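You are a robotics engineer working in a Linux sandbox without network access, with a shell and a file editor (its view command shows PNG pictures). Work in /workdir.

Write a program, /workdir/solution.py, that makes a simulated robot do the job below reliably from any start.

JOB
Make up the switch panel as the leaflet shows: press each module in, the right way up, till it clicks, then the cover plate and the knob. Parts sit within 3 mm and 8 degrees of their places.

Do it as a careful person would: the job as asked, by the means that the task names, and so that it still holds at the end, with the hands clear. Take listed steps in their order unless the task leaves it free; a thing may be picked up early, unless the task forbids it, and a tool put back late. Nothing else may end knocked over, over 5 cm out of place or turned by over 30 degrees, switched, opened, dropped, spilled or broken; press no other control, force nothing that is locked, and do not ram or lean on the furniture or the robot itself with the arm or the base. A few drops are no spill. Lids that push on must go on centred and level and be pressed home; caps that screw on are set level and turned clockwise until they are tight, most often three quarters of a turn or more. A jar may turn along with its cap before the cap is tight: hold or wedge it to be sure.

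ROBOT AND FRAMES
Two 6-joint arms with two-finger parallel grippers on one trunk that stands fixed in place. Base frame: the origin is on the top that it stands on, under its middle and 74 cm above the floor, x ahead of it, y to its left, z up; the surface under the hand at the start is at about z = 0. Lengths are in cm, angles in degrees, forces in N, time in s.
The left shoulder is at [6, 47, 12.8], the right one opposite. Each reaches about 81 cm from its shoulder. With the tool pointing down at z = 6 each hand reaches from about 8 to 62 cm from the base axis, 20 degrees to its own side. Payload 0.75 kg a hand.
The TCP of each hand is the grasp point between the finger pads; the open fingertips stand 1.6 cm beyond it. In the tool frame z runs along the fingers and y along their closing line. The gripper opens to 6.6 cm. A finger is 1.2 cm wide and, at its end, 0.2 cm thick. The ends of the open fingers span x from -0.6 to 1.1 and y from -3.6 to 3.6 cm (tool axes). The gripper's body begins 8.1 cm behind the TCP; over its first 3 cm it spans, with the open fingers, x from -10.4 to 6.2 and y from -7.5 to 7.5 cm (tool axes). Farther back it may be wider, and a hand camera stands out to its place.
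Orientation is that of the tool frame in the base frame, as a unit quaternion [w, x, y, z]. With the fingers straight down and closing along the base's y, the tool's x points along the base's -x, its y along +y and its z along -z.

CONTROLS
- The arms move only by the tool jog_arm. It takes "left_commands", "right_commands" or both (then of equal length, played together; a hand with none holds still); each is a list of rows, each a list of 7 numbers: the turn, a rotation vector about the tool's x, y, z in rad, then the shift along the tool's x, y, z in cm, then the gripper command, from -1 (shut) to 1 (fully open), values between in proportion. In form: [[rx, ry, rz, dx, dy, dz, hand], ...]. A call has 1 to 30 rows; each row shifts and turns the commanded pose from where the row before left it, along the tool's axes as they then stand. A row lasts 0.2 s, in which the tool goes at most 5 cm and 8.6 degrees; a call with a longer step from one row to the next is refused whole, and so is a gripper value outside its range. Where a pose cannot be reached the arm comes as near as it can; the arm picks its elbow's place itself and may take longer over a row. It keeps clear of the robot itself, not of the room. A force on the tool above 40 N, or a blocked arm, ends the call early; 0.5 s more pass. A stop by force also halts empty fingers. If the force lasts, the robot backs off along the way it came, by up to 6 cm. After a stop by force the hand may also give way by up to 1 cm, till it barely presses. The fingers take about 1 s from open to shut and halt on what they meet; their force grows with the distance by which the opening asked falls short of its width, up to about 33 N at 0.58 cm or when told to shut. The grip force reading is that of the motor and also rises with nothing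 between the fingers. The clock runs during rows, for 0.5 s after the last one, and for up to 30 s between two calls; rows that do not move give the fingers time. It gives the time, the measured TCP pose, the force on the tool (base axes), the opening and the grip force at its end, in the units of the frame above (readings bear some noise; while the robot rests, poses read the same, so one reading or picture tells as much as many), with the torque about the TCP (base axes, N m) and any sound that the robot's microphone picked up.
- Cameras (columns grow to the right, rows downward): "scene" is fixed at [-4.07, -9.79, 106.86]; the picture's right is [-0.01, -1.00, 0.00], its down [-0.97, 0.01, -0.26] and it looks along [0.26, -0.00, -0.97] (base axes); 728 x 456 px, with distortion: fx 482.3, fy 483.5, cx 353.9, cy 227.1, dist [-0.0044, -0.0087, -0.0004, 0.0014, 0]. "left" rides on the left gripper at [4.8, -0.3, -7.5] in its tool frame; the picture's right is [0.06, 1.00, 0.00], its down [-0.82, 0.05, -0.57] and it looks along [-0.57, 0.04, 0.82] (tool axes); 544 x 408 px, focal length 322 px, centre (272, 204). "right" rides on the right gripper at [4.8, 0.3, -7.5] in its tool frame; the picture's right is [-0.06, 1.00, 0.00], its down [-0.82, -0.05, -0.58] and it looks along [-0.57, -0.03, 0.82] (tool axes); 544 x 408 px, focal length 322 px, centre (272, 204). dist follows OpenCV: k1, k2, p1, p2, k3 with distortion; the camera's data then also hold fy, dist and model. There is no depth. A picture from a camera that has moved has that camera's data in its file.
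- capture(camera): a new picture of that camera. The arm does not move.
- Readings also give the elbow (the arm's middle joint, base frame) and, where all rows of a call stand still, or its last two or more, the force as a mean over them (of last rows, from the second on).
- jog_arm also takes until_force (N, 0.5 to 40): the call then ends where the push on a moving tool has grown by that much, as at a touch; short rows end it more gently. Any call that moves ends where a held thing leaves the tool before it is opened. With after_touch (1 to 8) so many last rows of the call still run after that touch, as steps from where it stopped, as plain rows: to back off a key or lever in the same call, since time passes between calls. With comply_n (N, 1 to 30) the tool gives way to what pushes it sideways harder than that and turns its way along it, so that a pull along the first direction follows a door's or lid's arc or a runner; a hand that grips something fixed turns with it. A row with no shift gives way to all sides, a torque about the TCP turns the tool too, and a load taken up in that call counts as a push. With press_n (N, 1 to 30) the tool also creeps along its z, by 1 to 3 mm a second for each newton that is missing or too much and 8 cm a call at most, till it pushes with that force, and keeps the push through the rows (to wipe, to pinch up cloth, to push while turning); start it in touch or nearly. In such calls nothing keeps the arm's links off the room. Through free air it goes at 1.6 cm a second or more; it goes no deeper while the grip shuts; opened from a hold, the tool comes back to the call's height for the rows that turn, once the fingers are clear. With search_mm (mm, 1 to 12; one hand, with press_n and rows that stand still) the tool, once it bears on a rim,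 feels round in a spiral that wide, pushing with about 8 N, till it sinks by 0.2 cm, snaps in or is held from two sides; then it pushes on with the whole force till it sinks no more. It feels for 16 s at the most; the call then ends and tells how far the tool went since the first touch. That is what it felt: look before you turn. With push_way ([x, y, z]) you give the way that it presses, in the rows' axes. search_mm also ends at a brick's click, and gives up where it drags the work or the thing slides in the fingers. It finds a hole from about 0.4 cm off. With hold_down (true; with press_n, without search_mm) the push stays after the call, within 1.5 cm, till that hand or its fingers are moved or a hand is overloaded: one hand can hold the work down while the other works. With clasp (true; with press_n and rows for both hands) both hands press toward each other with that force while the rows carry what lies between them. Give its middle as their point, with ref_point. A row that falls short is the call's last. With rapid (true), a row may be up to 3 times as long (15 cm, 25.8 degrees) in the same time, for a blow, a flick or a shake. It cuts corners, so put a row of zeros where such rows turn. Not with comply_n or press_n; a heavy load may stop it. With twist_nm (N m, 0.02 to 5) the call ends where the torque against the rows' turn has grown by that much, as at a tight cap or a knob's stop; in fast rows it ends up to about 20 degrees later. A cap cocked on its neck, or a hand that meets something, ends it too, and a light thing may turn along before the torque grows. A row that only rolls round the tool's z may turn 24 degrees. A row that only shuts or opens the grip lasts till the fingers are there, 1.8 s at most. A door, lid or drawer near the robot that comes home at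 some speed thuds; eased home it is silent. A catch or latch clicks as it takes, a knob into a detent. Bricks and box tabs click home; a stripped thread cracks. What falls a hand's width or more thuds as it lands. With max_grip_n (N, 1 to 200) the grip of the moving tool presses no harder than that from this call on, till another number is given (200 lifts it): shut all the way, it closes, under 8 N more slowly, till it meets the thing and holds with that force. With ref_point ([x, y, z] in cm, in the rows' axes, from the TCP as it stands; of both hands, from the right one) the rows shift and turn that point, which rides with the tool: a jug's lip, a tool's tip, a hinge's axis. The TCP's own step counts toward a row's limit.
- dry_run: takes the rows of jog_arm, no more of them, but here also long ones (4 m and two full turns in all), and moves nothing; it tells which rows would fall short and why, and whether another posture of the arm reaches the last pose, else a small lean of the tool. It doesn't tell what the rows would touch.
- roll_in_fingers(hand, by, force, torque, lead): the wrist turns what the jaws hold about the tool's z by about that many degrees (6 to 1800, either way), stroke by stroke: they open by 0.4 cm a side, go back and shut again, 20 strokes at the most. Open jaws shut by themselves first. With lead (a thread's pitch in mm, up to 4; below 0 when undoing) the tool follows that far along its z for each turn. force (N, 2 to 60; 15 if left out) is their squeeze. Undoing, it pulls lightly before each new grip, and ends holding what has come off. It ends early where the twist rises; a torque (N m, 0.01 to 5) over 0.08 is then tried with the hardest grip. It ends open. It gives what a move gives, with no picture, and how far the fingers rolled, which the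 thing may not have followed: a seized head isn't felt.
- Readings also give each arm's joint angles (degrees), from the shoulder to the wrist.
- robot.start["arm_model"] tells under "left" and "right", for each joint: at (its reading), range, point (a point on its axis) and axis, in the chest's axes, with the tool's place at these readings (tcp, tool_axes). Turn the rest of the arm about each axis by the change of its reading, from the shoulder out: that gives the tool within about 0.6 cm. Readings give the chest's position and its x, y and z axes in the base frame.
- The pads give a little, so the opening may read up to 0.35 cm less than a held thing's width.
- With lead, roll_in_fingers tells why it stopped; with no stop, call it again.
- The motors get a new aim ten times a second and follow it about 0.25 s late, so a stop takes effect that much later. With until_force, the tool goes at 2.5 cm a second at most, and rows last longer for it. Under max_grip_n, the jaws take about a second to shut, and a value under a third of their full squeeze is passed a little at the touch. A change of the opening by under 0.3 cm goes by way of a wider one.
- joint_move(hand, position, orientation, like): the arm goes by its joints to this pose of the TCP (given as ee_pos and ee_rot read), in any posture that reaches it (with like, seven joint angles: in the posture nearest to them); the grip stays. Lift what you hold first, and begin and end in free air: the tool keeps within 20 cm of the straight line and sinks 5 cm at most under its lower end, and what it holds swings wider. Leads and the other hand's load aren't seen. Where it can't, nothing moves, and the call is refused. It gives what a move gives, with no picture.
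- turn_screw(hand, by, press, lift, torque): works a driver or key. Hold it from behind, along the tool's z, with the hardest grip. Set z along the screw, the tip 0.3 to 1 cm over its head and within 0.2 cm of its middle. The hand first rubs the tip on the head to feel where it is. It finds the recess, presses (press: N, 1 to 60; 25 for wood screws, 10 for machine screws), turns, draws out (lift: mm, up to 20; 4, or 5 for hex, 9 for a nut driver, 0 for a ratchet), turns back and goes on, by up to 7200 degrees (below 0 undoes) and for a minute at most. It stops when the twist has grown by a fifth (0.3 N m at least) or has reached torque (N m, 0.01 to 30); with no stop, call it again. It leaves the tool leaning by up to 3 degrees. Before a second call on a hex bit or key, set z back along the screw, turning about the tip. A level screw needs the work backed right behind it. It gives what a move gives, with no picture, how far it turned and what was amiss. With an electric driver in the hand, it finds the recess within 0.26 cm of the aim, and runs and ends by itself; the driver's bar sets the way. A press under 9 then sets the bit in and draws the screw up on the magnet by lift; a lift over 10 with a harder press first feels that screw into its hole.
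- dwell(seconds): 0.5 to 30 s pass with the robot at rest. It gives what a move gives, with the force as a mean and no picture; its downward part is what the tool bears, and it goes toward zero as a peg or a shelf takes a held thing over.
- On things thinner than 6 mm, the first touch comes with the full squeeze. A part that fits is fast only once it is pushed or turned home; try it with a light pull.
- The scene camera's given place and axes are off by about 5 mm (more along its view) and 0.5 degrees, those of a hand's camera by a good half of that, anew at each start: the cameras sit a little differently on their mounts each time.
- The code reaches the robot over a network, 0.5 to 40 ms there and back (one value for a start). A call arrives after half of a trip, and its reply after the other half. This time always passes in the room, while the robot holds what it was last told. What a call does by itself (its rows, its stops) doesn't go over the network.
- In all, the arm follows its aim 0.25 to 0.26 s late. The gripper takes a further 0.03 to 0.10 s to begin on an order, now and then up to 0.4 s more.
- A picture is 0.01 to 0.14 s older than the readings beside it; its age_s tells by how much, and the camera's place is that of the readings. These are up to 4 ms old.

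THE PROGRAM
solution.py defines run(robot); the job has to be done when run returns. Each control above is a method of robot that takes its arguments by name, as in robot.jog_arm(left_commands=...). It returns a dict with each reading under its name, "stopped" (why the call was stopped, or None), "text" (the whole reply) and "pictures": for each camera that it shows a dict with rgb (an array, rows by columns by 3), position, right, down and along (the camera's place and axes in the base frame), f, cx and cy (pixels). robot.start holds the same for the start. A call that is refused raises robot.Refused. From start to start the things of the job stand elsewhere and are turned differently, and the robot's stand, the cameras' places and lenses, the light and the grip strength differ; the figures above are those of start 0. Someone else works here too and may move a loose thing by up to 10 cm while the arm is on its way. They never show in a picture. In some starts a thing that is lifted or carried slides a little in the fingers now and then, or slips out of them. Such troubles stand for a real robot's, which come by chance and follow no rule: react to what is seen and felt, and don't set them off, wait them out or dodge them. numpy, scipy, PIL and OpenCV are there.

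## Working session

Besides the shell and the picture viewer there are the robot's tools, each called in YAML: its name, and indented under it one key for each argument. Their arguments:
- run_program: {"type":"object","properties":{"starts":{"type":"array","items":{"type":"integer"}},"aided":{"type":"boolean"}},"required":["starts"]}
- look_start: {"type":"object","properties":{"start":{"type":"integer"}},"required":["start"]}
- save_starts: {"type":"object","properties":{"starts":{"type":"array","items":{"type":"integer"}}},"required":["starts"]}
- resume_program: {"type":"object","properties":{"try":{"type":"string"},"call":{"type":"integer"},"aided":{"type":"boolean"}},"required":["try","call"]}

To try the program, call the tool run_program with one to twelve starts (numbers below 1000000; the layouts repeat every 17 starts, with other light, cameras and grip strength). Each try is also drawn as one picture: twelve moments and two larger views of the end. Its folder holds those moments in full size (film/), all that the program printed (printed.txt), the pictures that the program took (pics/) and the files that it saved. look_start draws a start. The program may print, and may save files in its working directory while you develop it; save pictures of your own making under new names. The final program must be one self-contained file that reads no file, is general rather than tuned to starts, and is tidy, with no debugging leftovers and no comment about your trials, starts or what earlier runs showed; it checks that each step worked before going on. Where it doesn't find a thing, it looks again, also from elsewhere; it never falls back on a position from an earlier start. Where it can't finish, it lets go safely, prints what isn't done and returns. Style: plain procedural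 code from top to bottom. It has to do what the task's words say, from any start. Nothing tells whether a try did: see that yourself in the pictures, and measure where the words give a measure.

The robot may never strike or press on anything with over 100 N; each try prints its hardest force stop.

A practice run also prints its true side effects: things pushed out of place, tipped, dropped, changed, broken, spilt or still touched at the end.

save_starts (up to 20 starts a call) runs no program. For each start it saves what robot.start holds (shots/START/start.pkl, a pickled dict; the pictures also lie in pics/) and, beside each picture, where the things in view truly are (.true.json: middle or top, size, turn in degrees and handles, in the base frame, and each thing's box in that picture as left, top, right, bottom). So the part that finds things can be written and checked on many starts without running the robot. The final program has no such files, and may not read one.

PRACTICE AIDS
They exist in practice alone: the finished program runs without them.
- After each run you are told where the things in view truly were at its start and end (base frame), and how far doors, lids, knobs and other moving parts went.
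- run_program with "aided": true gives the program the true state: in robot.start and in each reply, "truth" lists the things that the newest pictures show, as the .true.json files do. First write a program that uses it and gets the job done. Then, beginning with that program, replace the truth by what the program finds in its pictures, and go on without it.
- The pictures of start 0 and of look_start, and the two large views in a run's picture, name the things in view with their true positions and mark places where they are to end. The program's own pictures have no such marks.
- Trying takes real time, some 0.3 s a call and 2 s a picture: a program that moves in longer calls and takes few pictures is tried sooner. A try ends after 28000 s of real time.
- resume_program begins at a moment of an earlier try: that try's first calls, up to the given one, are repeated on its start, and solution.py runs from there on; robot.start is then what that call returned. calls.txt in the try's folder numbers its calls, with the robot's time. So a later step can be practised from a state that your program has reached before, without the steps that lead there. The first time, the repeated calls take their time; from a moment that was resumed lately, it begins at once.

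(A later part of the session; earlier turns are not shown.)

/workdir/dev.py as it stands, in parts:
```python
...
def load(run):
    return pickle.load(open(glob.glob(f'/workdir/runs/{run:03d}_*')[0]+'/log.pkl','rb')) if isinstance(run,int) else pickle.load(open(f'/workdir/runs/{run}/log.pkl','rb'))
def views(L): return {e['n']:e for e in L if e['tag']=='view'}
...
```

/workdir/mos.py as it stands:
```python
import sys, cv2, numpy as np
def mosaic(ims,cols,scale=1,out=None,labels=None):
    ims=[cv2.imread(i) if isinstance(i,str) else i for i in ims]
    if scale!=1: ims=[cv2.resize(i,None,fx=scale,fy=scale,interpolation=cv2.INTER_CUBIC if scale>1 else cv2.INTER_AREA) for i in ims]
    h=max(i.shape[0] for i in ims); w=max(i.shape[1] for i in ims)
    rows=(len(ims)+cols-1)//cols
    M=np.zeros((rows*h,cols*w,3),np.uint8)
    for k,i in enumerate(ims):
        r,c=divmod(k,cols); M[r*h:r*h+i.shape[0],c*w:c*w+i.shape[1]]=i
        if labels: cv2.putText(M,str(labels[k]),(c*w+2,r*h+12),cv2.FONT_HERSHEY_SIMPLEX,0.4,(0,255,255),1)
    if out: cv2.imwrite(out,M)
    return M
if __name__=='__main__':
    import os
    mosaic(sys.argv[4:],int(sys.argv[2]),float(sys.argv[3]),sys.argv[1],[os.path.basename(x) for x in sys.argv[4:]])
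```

run_program:
  starts: [4,5,6,7,8,9,10,11]
  aided: true

```text
start 4: the program ran to its end; ended at 1190 s after 637 calls; force stops 0; side effects: none; picture: runs/014_start4/film.png
truly, at the start (base frame, cm): plain rocker module middle [17.4, 8.0, 1.7], turned 1.0 degrees; plain rocker module middle [24.3, -25.3, 1.7], turned 111.0 degrees; plain rocker module middle [32.6, 24.7, 1.7], turned 92.0 degrees; plain rocker module middle [39.5, 16.2, 1.7], turned 83.0 degrees; red-lit rocker module middle [11.7, -20.6, 1.8], turned -166.0 degrees; blank module middle [22.9, 32.2, 1.5], turned 18.0 degrees; fan regulator module middle [42.6, 5.9, 2.1], turned 106.0 degrees; black charger module middle [21.9, 21.0, 1.5], turned -97.0 degrees; amber lamp module middle [19.0, -40.7, 1.7], turned -141.0 degrees; red-lit rocker module middle [6.7, 10.8, 1.8], turned 65.0 degrees; socket module middle [31.2, 13.7, 1.5], turned -96.0 degrees; red-lit rocker module middle [28.5, -49.8, 1.8], turned 25.0 degrees; socket module middle [42.0, 26.1, 1.5], turned 158.0 degrees; grey regulator knob middle [29.7, 29.2, 0.8], turned 107.0 degrees; white cover plate middle [37.6, -33.4, 2.0], turned -88.0 degrees; beech plate rest middle [37.6, -33.4, 0.8], turned -88.0 degrees
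truly, at the end (base frame, cm): plain rocker module middle [31.2, -3.9, 4.8], turned -90.0 degrees; plain rocker module middle [31.2, -1.6, 4.7], turned -90.0 degrees; plain rocker module middle [31.2, 0.6, 4.7], turned -90.0 degrees; plain rocker module middle [31.2, 2.9, 4.7], turned -90.0 degrees; red-lit rocker module middle [31.2, -6.1, 4.9], turned -91.0 degrees; blank module middle [31.2, -8.4, 4.6], turned -90.0 degrees; fan regulator module middle [31.1, -11.8, 5.1], turned -90.0 degrees; black charger module middle [23.9, 2.9, 4.5], turned -90.0 degrees; amber lamp module middle [23.8, 0.7, 4.8], turned -90.0 degrees; red-lit rocker module middle [23.9, -8.3, 4.9], turned -90.0 degrees; socket module middle [23.8, -5.0, 4.5], turned -90.0 degrees; red-lit rocker module middle [23.8, -1.6, 4.8], turned -90.0 degrees; socket module middle [23.9, -11.7, 4.5], turned -89.0 degrees; grey regulator knob middle [31.2, -11.8, 6.9], turned -129.0 degrees; white cover plate middle [27.5, -5.0, 5.6], turned 90.0 degrees; beech plate rest middle [37.6, -33.4, 0.8], turned -88.0 degrees
wall 1166 cpu 61 sim 1190 calls 637

start 5: the program ran to its end; ended at 236 s after 122 calls; force stops 0; side effects: none; picture: runs/014_start5/film.png
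truly, at the start (base frame, cm): plain rocker module middle [12.4, 3.9, 1.7], turned 66.0 degrees; plain rocker module middle [25.5, -31.3, 1.7], turned 92.0 degrees; plain rocker module middle [33.3, 20.4, 1.7], turned 3.0 degrees; plain rocker module middle [42.8, 5.5, 1.7], turned -173.0 degrees; red-lit rocker module middle [16.8, -28.0, 1.8], turned -19.0 degrees; blank module middle [23.4, 8.8, 1.5], turned -160.0 degrees; fan regulator module middle [40.6, -1.7, 2.1], turned 29.0 degrees; black charger module middle [34.7, 11.5, 1.5], turned -144.0 degrees; amber lamp module middle [24.5, -41.7, 1.7], turned 156.0 degrees; red-lit rocker module middle [11.6, -3.1, 1.8], turned 173.0 degrees; socket module middle [30.6, 2.6, 1.5], turned -95.0 degrees; red-lit rocker module middle [27.0, -53.7, 1.8], turned 65.0 degrees; socket module middle [43.7, 15.8, 1.5], turned -107.0 degrees; grey regulator knob middle [11.0, 18.4, 0.8], turned -133.0 degrees; white cover plate middle [39.5, -37.2, 2.0], turned -89.0 degrees; leaflet middle [60.4, -13.9, 13.3], turned -87.0 degrees
truly, at the end (base frame, cm): plain rocker module middle [31.2, -7.1, 4.8], turned -90.0 degrees; plain rocker module middle [25.5, -31.3, 1.7], turned 92.0 degrees; plain rocker module middle [31.2, -11.6, 4.8], turned -90.0 degrees; plain rocker module middle [42.8, 5.5, 1.7], turned -173.0 degrees; red-lit rocker module middle [16.8, -28.0, 1.8], turned -19.0 degrees; blank module middle [23.4, 8.8, 1.5], turned -160.0 degrees; fan regulator module middle [40.6, -1.7, 2.1], turned 29.0 degrees; black charger module middle [34.7, 11.5, 1.5], turned -144.0 degrees; amber lamp module middle [24.5, -41.7, 1.7], turned 156.0 degrees; red-lit rocker module middle [11.6, -3.1, 1.8], turned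 173.0 degrees; socket module middle [30.6, 2.6, 1.5], turned -95.0 degrees; red-lit rocker module middle [27.0, -53.7, 1.8], turned 65.0 degrees; socket module middle [43.7, 15.8, 1.5], turned -107.0 degrees; grey regulator knob middle [11.0, 18.4, 0.8], turned -133.0 degrees; white cover plate middle [39.5, -37.2, 2.0], turned -89.0 degrees; beech plate rest middle [39.5, -37.2, 0.8], turned -89.0 degrees
Not done: plain
wall 222 cpu 13 sim 236 calls 122

start 6: the program ran to its end; ended at 307 s after 135 calls; force stops 0; side effects: none; picture: runs/014_start6/film.png
truly, at the start (base frame, cm): plain rocker module middle [12.0, -7.4, 1.7], turned 130.0 degrees; plain rocker module middle [11.6, -26.1, 1.7], turned -158.0 degrees; plain rocker module middle [28.7, 13.6, 1.7], turned 91.0 degrees; plain rocker module middle [41.4, 7.6, 1.7], turned 160.0 degrees; red-lit rocker module middle [17.2, -29.5, 1.8], turned -28.0 degrees; blank module middle [16.1, 7.8, 1.5], turned -148.0 degrees; fan regulator module middle [41.6, -5.0, 2.1], turned 156.0 degrees; black charger module middle [23.8, 8.5, 1.5], turned 58.0 degrees; amber lamp module middle [18.8, -36.3, 1.7], turned -25.0 degrees; red-lit rocker module middle [14.0, 1.5, 1.8], turned -115.0 degrees; socket module middle [31.6, 5.1, 1.5], turned -93.0 degrees; red-lit rocker module middle [19.4, -57.0, 1.8], turned 48.0 degrees; socket module middle [53.3, 7.5, 1.5], turned 71.0 degrees; grey regulator knob middle [26.6, 26.7, 0.8], turned 115.0 degrees; white cover plate middle [35.4, -46.7, 2.0], turned -88.0 degrees; leaflet middle [56.5, -19.1, 13.3], turned -89.0 degrees
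truly, at the end (base frame, cm): plain rocker module middle [11.6, -7.6, 2.1], turned 126.0 degrees; plain rocker module middle [11.5, -26.1, 1.7], turned -159.0 degrees; plain rocker module middle [31.7, 0.2, 1.1], turned -81.0 degrees; plain rocker module middle [41.4, 7.6, 1.7], turned 160.0 degrees; red-lit rocker module middle [17.2, -29.5, 1.8], turned -28.0 degrees; blank module middle [16.1, 7.8, 1.5], turned -148.0 degrees; fan regulator module middle [41.6, -5.0, 2.1], turned 156.0 degrees; black charger module middle [23.8, 8.5, 1.5], turned 58.0 degrees; amber lamp module middle [18.8, -36.3, 1.7], turned -25.0 degrees; red-lit rocker module middle [14.0, 1.5, 1.8], turned -115.0 degrees; socket module middle [31.7, 5.3, 1.5], turned -95.0 degrees; red-lit rocker module middle [19.4, -57.0, 1.8], turned 48.0 degrees; socket module middle [53.3, 7.5, 1.5], turned 71.0 degrees; grey regulator knob middle [26.6, 26.7, 0.8], turned 115.0 degrees; white cover plate middle [35.4, -46.7, 2.0], turned -88.0 degrees; beech plate rest middle [35.4, -46.7, 0.8], turned -88.0 degrees
Not done: plain
wall 280 cpu 29 sim 307 calls 135

start 7: the program ran to its end; ended at 820 s after 454 calls; force stops 0; side effects: none; picture: runs/014_start7/film.png
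truly, at the start (base frame, cm): plain rocker module middle [12.9, 0.8, 1.7], turned 22.0 degrees; plain rocker module middle [4.6, -27.6, 1.7], turned -43.0 degrees; plain rocker module middle [28.5, 25.1, 1.7], turned 47.0 degrees; plain rocker module middle [48.0, 16.9, 1.7], turned -79.0 degrees; red-lit rocker module middle [14.8, -28.0, 1.8], turned -41.0 degrees; blank module middle [28.9, 14.2, 1.5], turned -127.0 degrees; fan regulator module middle [38.4, 5.9, 2.1], turned 176.0 degrees; black charger module middle [35.4, 18.4, 1.5], turned 69.0 degrees; red-lit rocker module middle [18.3, 14.2, 1.8], turned -171.0 degrees; socket module middle [30.5, 8.0, 1.5], turned -94.0 degrees; red-lit rocker module middle [22.1, -52.3, 1.8], turned -85.0 degrees; socket module middle [37.7, 25.6, 1.5], turned 98.0 degrees; grey regulator knob middle [20.8, 24.8, 0.8], turned 110.0 degrees; white cover plate middle [34.8, -36.8, 2.0], turned -96.0 degrees; leaflet middle [58.2, -14.8, 13.3], turned -92.0 degrees; beech plate rest middle [34.8, -36.8, 0.8], turned -96.0 degrees
truly, at the end (base frame, cm): plain rocker module middle [31.2, -4.3, 4.8], turned -90.0 degrees; plain rocker module middle [31.2, -2.1, 4.8], turned -90.0 degrees; plain rocker module middle [31.2, -6.6, 4.7], turned -90.0 degrees; plain rocker module middle [31.2, -8.9, 4.8], turned -90.0 degrees; red-lit rocker module middle [13.3, -28.3, 1.8], turned -38.0 degrees; blank module middle [28.9, 14.2, 1.5], turned -127.0 degrees; fan regulator module middle [38.4, 5.9, 2.1], turned 176.0 degrees; black charger module middle [35.4, 18.4, 1.5], turned 69.0 degrees; amber lamp module middle [21.3, -33.3, 1.7], turned 158.0 degrees; red-lit rocker module middle [11.4, -0.5, 2.1], turned -179.0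 degrees; socket module middle [30.5, 8.0, 1.5], turned -94.0 degrees; red-lit rocker module middle [22.1, -52.3, 1.8], turned -85.0 degrees; socket module middle [37.7, 25.6, 1.5], turned 98.0 degrees; grey regulator knob middle [20.8, 24.8, 0.8], turned 110.0 degrees; white cover plate middle [34.8, -36.8, 2.0], turned -96.0 degrees; beech plate rest middle [34.8, -36.8, 0.8], turned -96.0 degrees
Not done: red
wall 782 cpu 47 sim 820 calls 454

start 8: the program ran to its end; ended at 498 s after 263 calls; force stops 1, the hardest at 51 N; side effects: sp red9 is still touched; picture: runs/014_start8/film.png
truly, at the start (base frame, cm): plain rocker module middle [22.0, 8.0, 1.7], turned 176.0 degrees; plain rocker module middle [7.0, -34.8, 1.7], turned -11.0 degrees; plain rocker module middle [15.0, 24.2, 1.7], turned -119.0 degrees; plain rocker module middle [36.6, 17.5, 1.7], turned 84.0 degrees; red-lit rocker module middle [2.5, -20.8, 1.8], turned 90.0 degrees; blank module middle [22.8, 19.4, 1.5], turned -87.0 degrees; fan regulator module middle [39.0, 9.0, 2.1], turned -63.0 degrees; black charger module middle [29.3, 11.6, 1.5], turned 172.0 degrees; amber lamp module middle [12.8, -29.4, 1.7], turned -116.0 degrees; red-lit rocker module middle [3.3, 11.4, 1.8], turned 65.0 degrees; socket module middle [37.7, -1.3, 1.5], turned -174.0 degrees; red-lit rocker module middle [-4.0, -37.4, 1.8], turned -179.0 degrees; socket module middle [35.3, 24.9, 1.5], turned 171.0 degrees; grey regulator knob middle [8.8, 17.4, 0.8], turned -133.0 degrees; white cover plate middle [29.2, -35.7, 2.0], turned -87.0 degrees; beech plate rest middle [29.2, -35.7, 0.8], turned -87.0 degrees
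truly, at the end (base frame, cm): plain rocker module middle [26.2, -4.4, 4.7], turned -90.0 degrees; plain rocker module middle [26.2, -8.9, 4.7], turned -90.0 degrees; plain rocker module middle [26.2, -2.1, 4.7], turned -90.0 degrees; plain rocker module middle [26.2, -6.6, 4.8], turned -90.0 degrees; red-lit rocker module middle [2.5, -20.8, 1.8], turned 90.0 degrees; blank module middle [22.8, 19.4, 1.5], turned -87.0 degrees; fan regulator module middle [39.0, 9.0, 2.1], turned -63.0 degrees; black charger module middle [29.3, 11.6, 1.5], turned 172.0 degrees; amber lamp module middle [12.8, -29.4, 1.7], turned -116.0 degrees; red-lit rocker module middle [14.2, 11.2, 11.9], turned -82.0 degrees; socket module middle [37.7, -1.3, 1.5], turned -174.0 degrees; red-lit rocker module middle [-4.0, -37.4, 1.8], turned -179.0 degrees; socket module middle [35.3, 24.9, 1.5], turned 171.0 degrees; grey regulator knob middle [8.8, 17.4, 0.8], turned -133.0 degrees; white cover plate middle [29.2, -35.7, 2.0], turned -87.0 degrees; leaflet middle [55.3, -16.7, 13.3], turned -94.0 degrees
Not done: red
wall 497 cpu 33 sim 498 calls 263

start 9: the program ran to its end; ended at 721 s after 384 calls; force stops 0; side effects: none; picture: runs/014_start9/film.png
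truly, at the start (base frame, cm): plain rocker module middle [11.9, 5.3, 1.7], turned 150.0 degrees; plain rocker module middle [8.1, -20.3, 1.7], turned 7.0 degrees; plain rocker module middle [27.8, 30.3, 1.7], turned -168.0 degrees; plain rocker module middle [53.8, 15.8, 1.7], turned -137.0 degrees; red-lit rocker module middle [6.5, -11.3, 1.8], turned -86.0 degrees; blank module middle [17.9, 21.0, 1.5], turned -177.0 degrees; fan regulator module middle [37.4, 16.6, 2.1], turned 80.0 degrees; black charger module middle [25.0, 21.4, 1.5], turned -109.0 degrees; amber lamp module middle [23.3, -36.8, 1.7], turned -75.0 degrees; red-lit rocker module middle [13.4, 13.0, 1.8], turned 70.0 degrees; socket module middle [26.0, 12.4, 1.5], turned -103.0 degrees; red-lit rocker module middle [10.0, -33.4, 1.8], turned -6.0 degrees; socket module middle [38.5, 30.5, 1.5], turned 94.0 degrees; grey regulator knob middle [30.6, 37.3, 0.8], turned -80.0 degrees; white cover plate middle [37.7, -33.6, 2.0], turned -88.0 degrees; beech plate rest middle [37.7, -33.6, 0.8], turned -88.0 degrees
truly, at the end (base frame, cm): plain rocker module middle [31.2, 0.6, 4.8], turned -90.0 degrees; plain rocker module middle [31.2, -1.6, 4.8], turned -90.0 degrees; plain rocker module middle [31.2, 2.9, 4.7], turned -90.0 degrees; plain rocker module middle [31.2, -3.8, 4.8], turned -91.0 degrees; red-lit rocker module middle [6.5, -11.3, 1.8], turned -86.0 degrees; blank module middle [17.9, 21.0, 1.5], turned -177.0 degrees; fan regulator module middle [37.4, 16.6, 2.1], turned 80.0 degrees; black charger module middle [25.0, 21.4, 1.5], turned -109.0 degrees; amber lamp module middle [23.3, -36.8, 1.7], turned -75.0 degrees; red-lit rocker module middle [10.1, 8.0, 1.8], turned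 -151.0 degrees; socket module middle [26.0, 12.4, 1.5], turned -103.0 degrees; red-lit rocker module middle [10.0, -33.4, 1.8], turned -6.0 degrees; socket module middle [38.5, 30.5, 1.5], turned 94.0 degrees; grey regulator knob middle [30.6, 37.3, 0.8], turned -80.0 degrees; white cover plate middle [37.7, -33.6, 2.0], turned -88.0 degrees
Not done: red
wall 764 cpu 43 sim 716 calls 384

start 10: the program ran to its end; ended at 802 s after 450 calls; force stops 0; side effects: none; picture: runs/014_start10/film.png
truly, at the start (base frame, cm): plain rocker module middle [11.8, 0.2, 1.7], turned -75.0 degrees; plain rocker module middle [15.7, -21.3, 1.7], turned 136.0 degrees; plain rocker module middle [26.3, 35.4, 1.7], turned -143.0 degrees; plain rocker module middle [29.4, 25.9, 1.7], turned -105.0 degrees; red-lit rocker module middle [23.2, -19.9, 1.8], turned -41.0 degrees; blank module middle [4.8, 15.8, 1.5], turned -135.0 degrees; fan regulator module middle [41.5, 6.6, 2.1], turned -94.0 degrees; black charger module middle [35.6, 22.2, 1.5], turned -156.0 degrees; amber lamp module middle [11.5, -28.1, 1.7], turned -88.0 degrees; red-lit rocker module middle [13.0, 18.3, 1.8], turned -133.0 degrees; socket module middle [29.5, 13.1, 1.5], turned -91.0 degrees; red-lit rocker module middle [6.7, -35.2, 1.8], turned -111.0 degrees; socket module middle [42.3, 27.1, 1.5], turned 129.0 degrees; grey regulator knob middle [11.1, 25.0, 0.8], turned -112.0 degrees; white cover plate middle [34.4, -36.5, 2.0], turned -85.0 degrees; beech plate rest middle [34.4, -36.5, 0.8], turned -85.0 degrees
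truly, at the end (base frame, cm): plain rocker module middle [31.2, -3.9, 4.8], turned -90.0 degrees; plain rocker module middle [31.2, -1.6, 4.8], turned -90.0 degrees; plain rocker module middle [31.2, 0.6, 4.8], turned -90.0 degrees; plain rocker module middle [31.2, 2.9, 4.8], turned -90.0 degrees; red-lit rocker module middle [31.2, -6.1, 4.8], turned -90.0 degrees; blank module middle [4.8, 15.8, 1.5], turned -135.0 degrees; fan regulator module middle [31.2, -11.7, 5.1], turned -90.0 degrees; black charger module middle [24.0, 2.8, 6.1], turned -90.0 degrees; amber lamp module middle [11.5, -28.1, 1.7], turned -88.0 degrees; red-lit rocker module middle [13.0, 18.3, 1.8], turned -133.0 degrees; socket module middle [29.5, 13.1, 1.5], turned -91.0 degrees; red-lit rocker module middle [31.1, -8.4, 4.8], turned -90.0 degrees; socket module middle [42.3, 27.1, 1.5], turned 129.0 degrees; grey regulator knob middle [11.1, 25.0, 0.8], turned -112.0 degrees; white cover plate middle [34.4, -36.5, 2.0], turned -85.0 degrees; beech plate rest middle [34.4, -36.5, 0.8], turned -85.0 degrees
Not done: charger
wall 834 cpu 43 sim 802 calls 450

start 11: the program ran to its end; ended at 1095 s after 626 calls; force stops 0; side effects: none; picture: runs/014_start11/film.png
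truly, at the start (base frame, cm): plain rocker module middle [12.9, 21.2, 1.7], turned -103.0 degrees; plain rocker module middle [23.1, -13.7, 1.7], turned 125.0 degrees; plain rocker module middle [35.2, 40.4, 1.7], turned -174.0 degrees; plain rocker module middle [47.1, 31.2, 1.7], turned 112.0 degrees; red-lit rocker module middle [7.9, -4.7, 1.8], turned 11.0 degrees; blank module middle [24.9, 33.0, 1.5], turned -60.0 degrees; fan regulator module middle [41.7, 23.8, 2.1], turned -78.0 degrees; black charger module middle [20.7, 22.8, 1.5], turned -73.0 degrees; amber lamp module middle [9.5, -26.2, 1.7], turned -94.0 degrees; red-lit rocker module middle [11.7, 27.4, 1.8], turned 66.0 degrees; socket module middle [33.7, 20.3, 1.5], turned -168.0 degrees; red-lit rocker module middle [23.7, -34.6, 1.8], turned 37.0 degrees; socket module middle [45.8, 40.6, 1.5], turned -79.0 degrees; grey regulator knob middle [23.1, 39.4, 0.8], turned 154.0 degrees; white cover plate middle [36.6, -18.8, 2.0], turned -93.0 degrees; beech plate rest middle [36.6, -18.8, 0.8], turned -93.0 degrees
truly, at the end (base frame, cm): plain rocker module middle [31.2, 12.9, 4.8], turned -90.0 degrees; plain rocker module middle [31.2, 6.1, 4.7], turned -90.0 degrees; plain rocker module middle [31.2, 10.6, 4.8], turned -90.0 degrees; plain rocker module middle [31.2, 8.4, 4.8], turned -90.0 degrees; red-lit rocker module middle [23.9, 1.6, 4.8], turned -90.0 degrees; blank module middle [31.2, 1.6, 4.5], turned -90.0 degrees; fan regulator module middle [31.1, -1.7, 5.1], turned -90.0 degrees; black charger module middle [23.9, 12.9, 4.5], turned -90.0 degrees; amber lamp module middle [23.9, 10.6, 4.7], turned -90.0 degrees; red-lit rocker module middle [31.2, 3.9, 4.8], turned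 -90.0 degrees; socket module middle [23.9, -1.8, 4.5], turned -90.0 degrees; red-lit rocker module middle [23.9, 8.4, 4.8], turned -90.0 degrees; socket module middle [23.8, 5.0, 4.5], turned -90.0 degrees; grey regulator knob middle [31.1, -1.7, 6.9], turned -22.0 degrees; white cover plate middle [27.5, 5.0, 5.6], turned -90.0 degrees; beech plate rest middle [36.6, -18.8, 0.8], turned -93.0 degrees
wall 1098 cpu 58 sim 1095 calls 626
```

```bash
cd /workdir; for k in 4 5 6 7 8 9 10 11; do echo "== $k"; grep -n "LOST\|STOPPED\|NO PLAN\|OUT OF\|thud\|pop\|Traceback\|rubbed" runs/014_start$k/trace.txt | grep -v "extra {'stopped" | cut -c1-210 | head -14; done
```

```text
== 4
293: 498  935.0 extra {'heard': 'pop'}
== 5
73: 120  227.2 NO PLAN plain [array([43.94,  4.1 ])]
== 6
== 7
1:   4    5.5 OUT OF RANGE [ 63.87 -21.52 102.61   0.19  97.39  63.36]
207: 448  805.7 OUT OF RANGE [  7.82  -7.51 172.87 -34.95  32.09 -66.62]
== 8
155: 247  468.1 OUT OF RANGE [ 80.64  47.53  51.37  -0.09  74.68 -11.12]
158: 251  477.2 STOPPED jog_arm stopped in row 5 (left hand): the force on the tool passed its limit at 51 N (the readings are from after the stop) (hand on the other arm); the commanded pose is now the measure
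176: 263  497.8 OUT OF RANGE [ 62.81  14.49 108.82  17.29  50.58 114.82]
178: 263  497.8 OUT OF RANGE [ 60.19   4.74 101.98  14.24  67.06 118.12]
180: 263  497.8 OUT OF RANGE [ 60.19   4.74 101.98  14.24  67.06 118.12]
182: 263  497.8 OUT OF RANGE [ 60.19   4.74 101.98  14.24  67.06 118.12]
184: 263  497.8 OUT OF RANGE [ 60.19   4.74 101.98  14.24  67.06 118.12]
== 9
207: 339  622.6 OUT OF RANGE [  88.78 -217.55  589.56    5.61 -189.1   100.35]
== 10
== 11
```

```bash
cd /workdir && echo == 5; sed -n '1,22p;56,80p' runs/014_start5/trace.txt | cut -c1-330; echo == 6;  sed -n '1,80p' runs/014_start6/trace.txt | cut -c1-330
```

```text
== 5
   7   11.1 frame 0.43 0.93 [  0.    -0.   -90.74  28.28 -16.98   5.15]
  10   22.1 sighting left 0.68 [-1.23  2.11  2.95 -1.04 -0.75  0.53]
  12   25.4 sighting left 0.76 [-0.07  0.06  0.46 -0.12  0.22 -0.13]
  14   28.8 sighting left 0.77 [-0.25 -0.37  0.56  0.14 -0.06 -0.02]
  16   32.3 sighting left 0.71 [ 0.08  0.02 -0.07 -0.02  0.02 -0.01]
  18   35.4 sighting left 0.75 [-0.05  0.18  0.06 -0.03  0.06  0.02]
  20   40.9 sighting left 0.77 [ 0.12  0.09 -0.07 -0.02  0.02 -0.02]
  22   44.1 sighting left 0.70 [-0.27  0.21 -0.06  0.01  0.01  0.01]
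  23   50.7 errors [-0.06 -0.01  0.11 -0.25  0.59 -3.02  0.13 -0.09  0.01 -0.1   0.07  0.14] [  0.    -0.   -89.91  27.37 -17.21   5.14]
  26   59.6 sighting right 0.78 [-0.22 -1.71 -1.18 -0.09 -0.03 -0.3 ]
  28   64.2 sighting right 0.45 [5.03 0.74 0.54 0.06 0.95 0.18]
  30   67.7 sighting right 0.98 [ 0.25 -0.1  -0.06 -0.05  2.62 -0.06]
  33   75.7 sighting right 0.96 [-0.06 -0.5   1.5  -4.69  2.21 -0.07]
  35   80.4 sighting right 0.99 [-3.    0.25 -0.45 -1.    0.91  0.01]
  37   86.4 sighting right 0.98 [ 0.58 -1.32 -0.61 -0.64  0.28 -0.06]
  39   90.0 sighting right 0.99 [-1.4  -1.17 -0.36 -0.1   0.14 -0.26]
  40   94.6 errors [-1.88 -0.12  0.52  1.09  0.95 -3.42  0.7   0.06  0.01 -0.39  0.49 -0.89] [  0.    -0.   -89.74  27.73 -16.19   5.44]
  41   94.6 cover 0.31 0.75 [ -0.01  -0.05 -89.66  39.8  -38.89   1.61]
  41   94.6 parts [('cover', 40.0, -39.0), ('regulator', 42.0, -3.0), ('socket', 31.0, 1.0), ('socket', 45.0, 15.0), ('plain', 34.0, 19.0), ('plain', 44.0, 4.0), ('red', 12.0, -4.0), ('blank', 24.0, 8.0), ('plain', 13.0, 3.0), ('charger', 36.0, 10.0), ('knob', 12.0, 18.0)]
  41   94.6 STEP plain
  41   94.6 plan plain 6.23 right [12.95  2.85] 4.50 [ 0.   -0.    0.    0.28  0.    2.82] [31.34 -8.3   4.64]
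  45  105.0 near 0.89 [-0.08  0.01  0.07  0.02  0.02  0.15] [-0.13 -0.02 66.18 13.73  3.58  0.47]
  93  184.9 panel 0.72 [ 0.17 -0.03  0.15  0.06 -0.19  0.21]
  93  184.9 lies 0.94 [ 0.75  0.09  0.1  -0.   -0.08  1.51]
  99  195.4 press 8 [ 0.15 -0.19 -0.79] [4.6, -7.7, 4.2]
 100  197.3 press 14 [ 0.41 -0.36 -1.03] [0.9, 0.6, 14.4]
 101  199.2 press 20 [ 0.51 -0.65 -1.12] [-1.4, 4.4, 19.6]
 102  201.1 press 26 [ 0.68 -1.05 -1.28] [-2.9, 8.2, 26.7]
 103  203.0 press 30 [ 0.79 -1.35 -1.47] [-4.0, 11.9, 28.3]
 107  207.2 panel 0.72 [ 0.1  -0.09  0.13  0.06 -0.18  0.16]
 107  207.2 lies 0.86 [-3.05  1.88  0.35 -0.02 -0.06  0.16]
 113  217.4 press 8 [ 0.1  -0.28 -0.03] [1.9, -2.7, 8.0]
 114  219.3 press 14 [ 0.17 -0.51 -0.06] [-1.3, 2.0, 14.2]
 115  221.3 press 20 [ 0.27 -0.81 -0.11] [-2.6, 6.2, 19.7]
 116  223.2 extra {'heard': 'snap'}
 116  223.2 press 26 [ 0.38 -1.23 -0.17] [-4.0, 9.6, 25.9]
 120  227.2 panel 0.66 [ 0.16 -0.09  0.17  0.04 -0.14  0.15]
 120  227.2 lies 0.88 [-1.16  1.68 -0.04 -0.01 -0.01 -0.01]
 120  227.2 STEP plain
 120  227.2 NO PLAN plain [array([43.94,  4.1 ])]
== 6
   7   10.8 frame 0.47 1.00 [  0.    -0.   -90.1   29.07 -13.16   5.15]
  10   20.0 sighting left 0.81 [ 0.64  0.33  0.5  -1.38  2.82 -0.07]
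  12   22.4 sighting left 0.71 [-0.22  0.08 -0.03 -0.01  0.04  0.21]
  14   26.2 sighting left 0.68 [ 0.26 -0.67  0.28  0.01 -0.03 -0.02]
  16   29.3 sighting left 0.68 [-0.2  -0.14 -0.02  0.01  0.08 -0.04]
  18   33.3 sighting left 0.64 [ 0.28  0.24 -0.    0.07  0.04  0.02]
  20   37.5 sighting left 0.71 [-0.38  0.03 -0.21  0.02  0.03 -0.06]
  22   41.6 sighting left 0.58 [-0.17  0.03 -0.06  0.03 -0.01  0.04]
  23   47.7 errors [-0.05 -0.26  0.23  0.2  -0.72 -0.6  -0.25 -0.22 -0.13 -0.02 -0.    0.27] [  0.    -0.   -89.79  27.65 -10.6    5.17]
  26   56.8 sighting right 0.61 [ 3.51  1.84  1.07 -1.21  2.71 -0.41]
  28   61.3 sighting right 0.70 [-1.13 -0.8  -1.58 -0.6  -1.51 -1.41]
  30   66.5 sighting right 0.72 [ 0.65  1.85 -0.55 -2.51 -3.47  0.29]
  32   72.3 sighting right 0.25 [ 9.2  -2.18  0.46 -0.83  0.15 -2.93]
  34   76.4 sighting right 0.98 [-0.11 -0.35 -0.4   1.19 -1.11  1.47]
  36   82.0 sighting right 0.27 [ 4.85 10.07  4.05 -0.28 -0.86 -1.33]
  38   86.5 sighting right 0.20 [ 0.82 -0.17  1.17 -0.84 -0.28  3.48]
  39   90.8 errors [-0.56  3.52 -4.15 -2.75  2.34  1.47 -0.09  0.29  0.17  1.73  1.76  0.28] [  0.    -0.   -90.78  26.77 -10.81   5.16]
  40   90.8 cover 0.41 0.93 [  0.01  -0.01 -88.57  34.58 -42.53   1.6 ]
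  40   90.8 parts [('cover', 35.0, -43.0), ('socket', 53.0, 12.0), ('socket', 31.0, 9.0), ('regulator', 41.0, -1.0), ('plain', 41.0, 12.0), ('blank', 15.0, 12.0), ('plain', 11.0, -22.0), ('plain', 28.0, 18.0), ('plain', 11.0, -3.0), ('red', 13.0, 6.0), ('amber', 18.0, -32.0), ('red', 16.0, -25.0), ('charger', 23.0, 13.0), ('knob
  40   90.8 STEP plain
  40   90.8 plan plain 5.00 right [ 10.81 -21.87] 4.50 [  0.    -0.   180.    -0.28   0.     2.82] [30.53 -2.99  4.36]
  44  101.3 near 0.92 [ 0.06 -0.13  0.17  0.2  -0.12 -0.12] [   0.4     0.24 -158.44   13.45  -21.96    0.42]
  46  104.8 width 0.00 4.50 [-0.29  0.33  0.1  -0.05 -0.21 -0.27]
  48  109.0 plan plain 6.42 right [11.25 -3.15] 4.50 [  0.    -0.   180.    -0.28   0.     2.82] [30.53 -2.99  4.36]
  50  112.7 plan plain 5.60 right [ 26.72 -25.73] 4.50 [  0.    -0.   180.    -0.28   0.     3.42] [30.53 -2.99  4.36]
  54  123.9 cover 0.36 0.95 [  0.01  -0.   -88.66  34.56 -42.53   1.6 ]
  54  123.9 plan plain 5.82 right [ 10.8  -21.91] 4.50 [ 0.   -0.    0.    0.28  0.    2.82] [30.53 -2.99  4.36]
  56  134.0 plan plain 6.60 left [28.15 18.09] 4.50 [-12.56   0.   179.56  -0.31   0.     2.78] [30.53 -2.99  4.36]
  59  147.0 plan plain 8.05 left [40.89 12.03] 4.50 [ 0.   -8.    0.    0.25  0.    2.86] [30.53 -2.99  4.36]
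  61  153.0 plan plain 6.09 left [15.6   7.59] 4.50 [ 0.   -8.    0.    0.25  0.    2.86] [30.53 -2.99  4.36]
  64  163.9 plan plain 6.61 left [28.4  13.44] 4.50 [-12.56   0.   179.56  -0.31   0.     2.78] [30.53 -2.99  4.36]
  68  173.0 near 0.99 [-0.04 -0.01 -0.05  0.    0.04  0.07] [-0.03  0.01 90.41 28.33 13.34 -0.07]
  71  178.6 width 4.22 4.50 [ 0.17  0.09 -0.24 -0.1   0.   -0.05]
  71  178.6 plan plain 6.74 left held 4.50 [-12.56   0.   179.56  -0.29   0.     2.73] [30.53 -2.99  4.36]
  75  189.4 held 0.90 [-0.42 -0.13 -0.74 -0.06 -0.03  0.08]
  75  189.4 panel 0.25 [ 0.01 -0.01  0.01  0.01 -0.01  0.04]
  75  189.4 plan plain 9.18 left held 4.50 [-12.71  -0.73 178.84  -0.24  -0.03   2.82] [30.53 -2.99  4.36]
  77  190.7 held 0.92 [-0.77  0.06 -0.38 -0.01  0.01  0.02]
  77  190.7 panel 0.24 [ 0.03 -0.01  0.06  0.02  0.01  0.05]
  77  190.7 plan plain 11.31 left held 4.50 [-12.59  -1.96 178.51  -0.24  -0.02   2.84] [ 4. 14.  0.]
  81  204.9 held 0.91 [-0.31  0.11 -0.12 -0.01  0.01  0.01]
  85  212.3 plan plain 6.08 left [ 4. 14.] 4.50 [ 0.   -8.    0.    0.25  0.    2.86] [30.53 -2.99  4.36]
  92  228.1 near 0.91 [-0.02  0.02 -0.06  0.01 -0.    0.09] [ 0.07 -0.22  1.66  4.13 14.81 -0.17]
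  94  231.7 width 4.18 4.50 [ 0.44 -0.13  0.27  0.02  0.14 -0.12]
  94  231.7 plan plain 6.85 left held 4.50 [ 0.   -8.    0.    0.28  0.    2.74] [30.53 -2.99  4.36]
  97  239.0 held 0.93 [ 0.98  3.36 -0.06  0.02 -0.02  0.02]
  97  239.0 panel 0.42 [ 0.07 -0.03 -0.56  0.13 -0.12 -0.05]
  97  239.0 miss [ 4.57  1.95  0.39 -0.34  0.84  4.05]
 100  243.0 held 0.84 [ 0.18 -0.22 -0.32 -0.    0.   -0.01]
 100  243.0 panel 0.61 [-0.07 -0.21  0.15 -0.01 -0.14 -0.05]
 100  243.0 miss [ 0.19  0.61 -0.6   0.12  0.05 -0.09]
 104  248.9 held 0.86 [ 0.2   1.68  0.12  0.04 -0.   -0.03]
 104  248.9 panel 0.57 [ 0.02  0.02  0.44 -0.13  0.04  0.07]
 104  248.9 miss [ 2.01  0.18 -0.62  0.11 -0.1  -0.06]
 108  254.8 held 0.89 [ 0.38 -4.15  0.18 -0.1  -0.03  0.1 ]
 108  254.8 panel 0.55 [ 0.1  -0.07  0.1   0.02 -0.03  0.02]
 108  254.8 miss [-4.   -0.26  0.03 -0.15 -0.21  0.04]
 111  258.8 held 0.85 [ 0.25  0.05  0.09 -0.   -0.    0.01]
 111  258.8 panel 0.56 [-0.07 -0.1   0.34 -0.07 -0.02 -0.01]
 111  258.8 miss [ 0.05 -0.09 -0.29  0.13 -0.05  0.07]
 114  262.8 held 0.84 [ 0.2  -0.02  0.14  0.   -0.   -0.  ]
 114  262.8 panel 0.55 [-0.09 -0.11  0.39 -0.11  0.    0.03]
 114  262.8 miss [ 0.22  0.59 -0.4  -0.02  0.01  0.06]
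 116  265.6 held 0.95 [ 0.11 -0.15  0.2  -0.   -0.01 -0.  ]
 116  265.6 panel 0.81 [ 0.16 -0.13  0.07 -0.03  0.1   0.11]
 116  265.6 lowered [-0.04 -0.12  1.12] [-1.24  1.05 -0.25] [-3.2, 5.5, -0.4]
 120  270.0 panel 0.65 [ 0.15 -0.07 -0.04  0.   -0.02  0.04]
 120  270.0 lies 0.46 [-0.7   2.46  0.96  0.17  0.01  2.05]
 120  270.0 plan plain 8.07 right [11.25 -3.15] 4.50 [ 0.   -8.    0.    0.11  0.    3.85] [30.53 -2.99  4.36]
 124  283.1 plan plain 9.51 right [ 9.89 -5.5 ] 2.20 [  6.28   6.28 -89.84  -0.    -0.44   3.77] [30.53 -2.99  4.36]
 126  288.6 plan plain 6.61 right [13.12 -3.11] 2.20 [ -0.    -0.   -90.    -0.    -0.28   2.82] [30.53 -2.99  4.36]
 130  294.1 near 0.91 [-0.17 -0.18  0.    0.06 -0.11 -0.23] [ -0.49   0.19 128.93  13.22  -3.29  -0.59]
 132  297.4 width 0.00 2.20 [ 0.02 -0.28 -0.4  -0.08  0.02 -0.07]
```

```bash
cd /workdir && python3 -c "
from dev import *
ims=[]
for run in ('014_start5','014_start6'):
    L=load(run); V=views(L)
    for n in [n for n in V if 25<=n<=40]:
        im=cv2.imdecode(V[n]['rgb'],1)[...,::-1]; im=np.ascontiguousarray(cv2.resize(im,(544,408))); cv2.putText(im,str(n),(5,22),0,0.8,(0,0,255),2); ims.append(im)
    ims=ims[:8] if len(ims)>=8 and run.endswith('5') else ims
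    if run.endswith('5') and len(ims)==7: ims.append(np.ascontiguousarray(cv2.resize(cv2.imdecode(V[7]['rgb'],1)[...,::-1],(544,408))))
mosaic(ims,4,0.72,'v/a.png')
"
```

```text
(no output)
```

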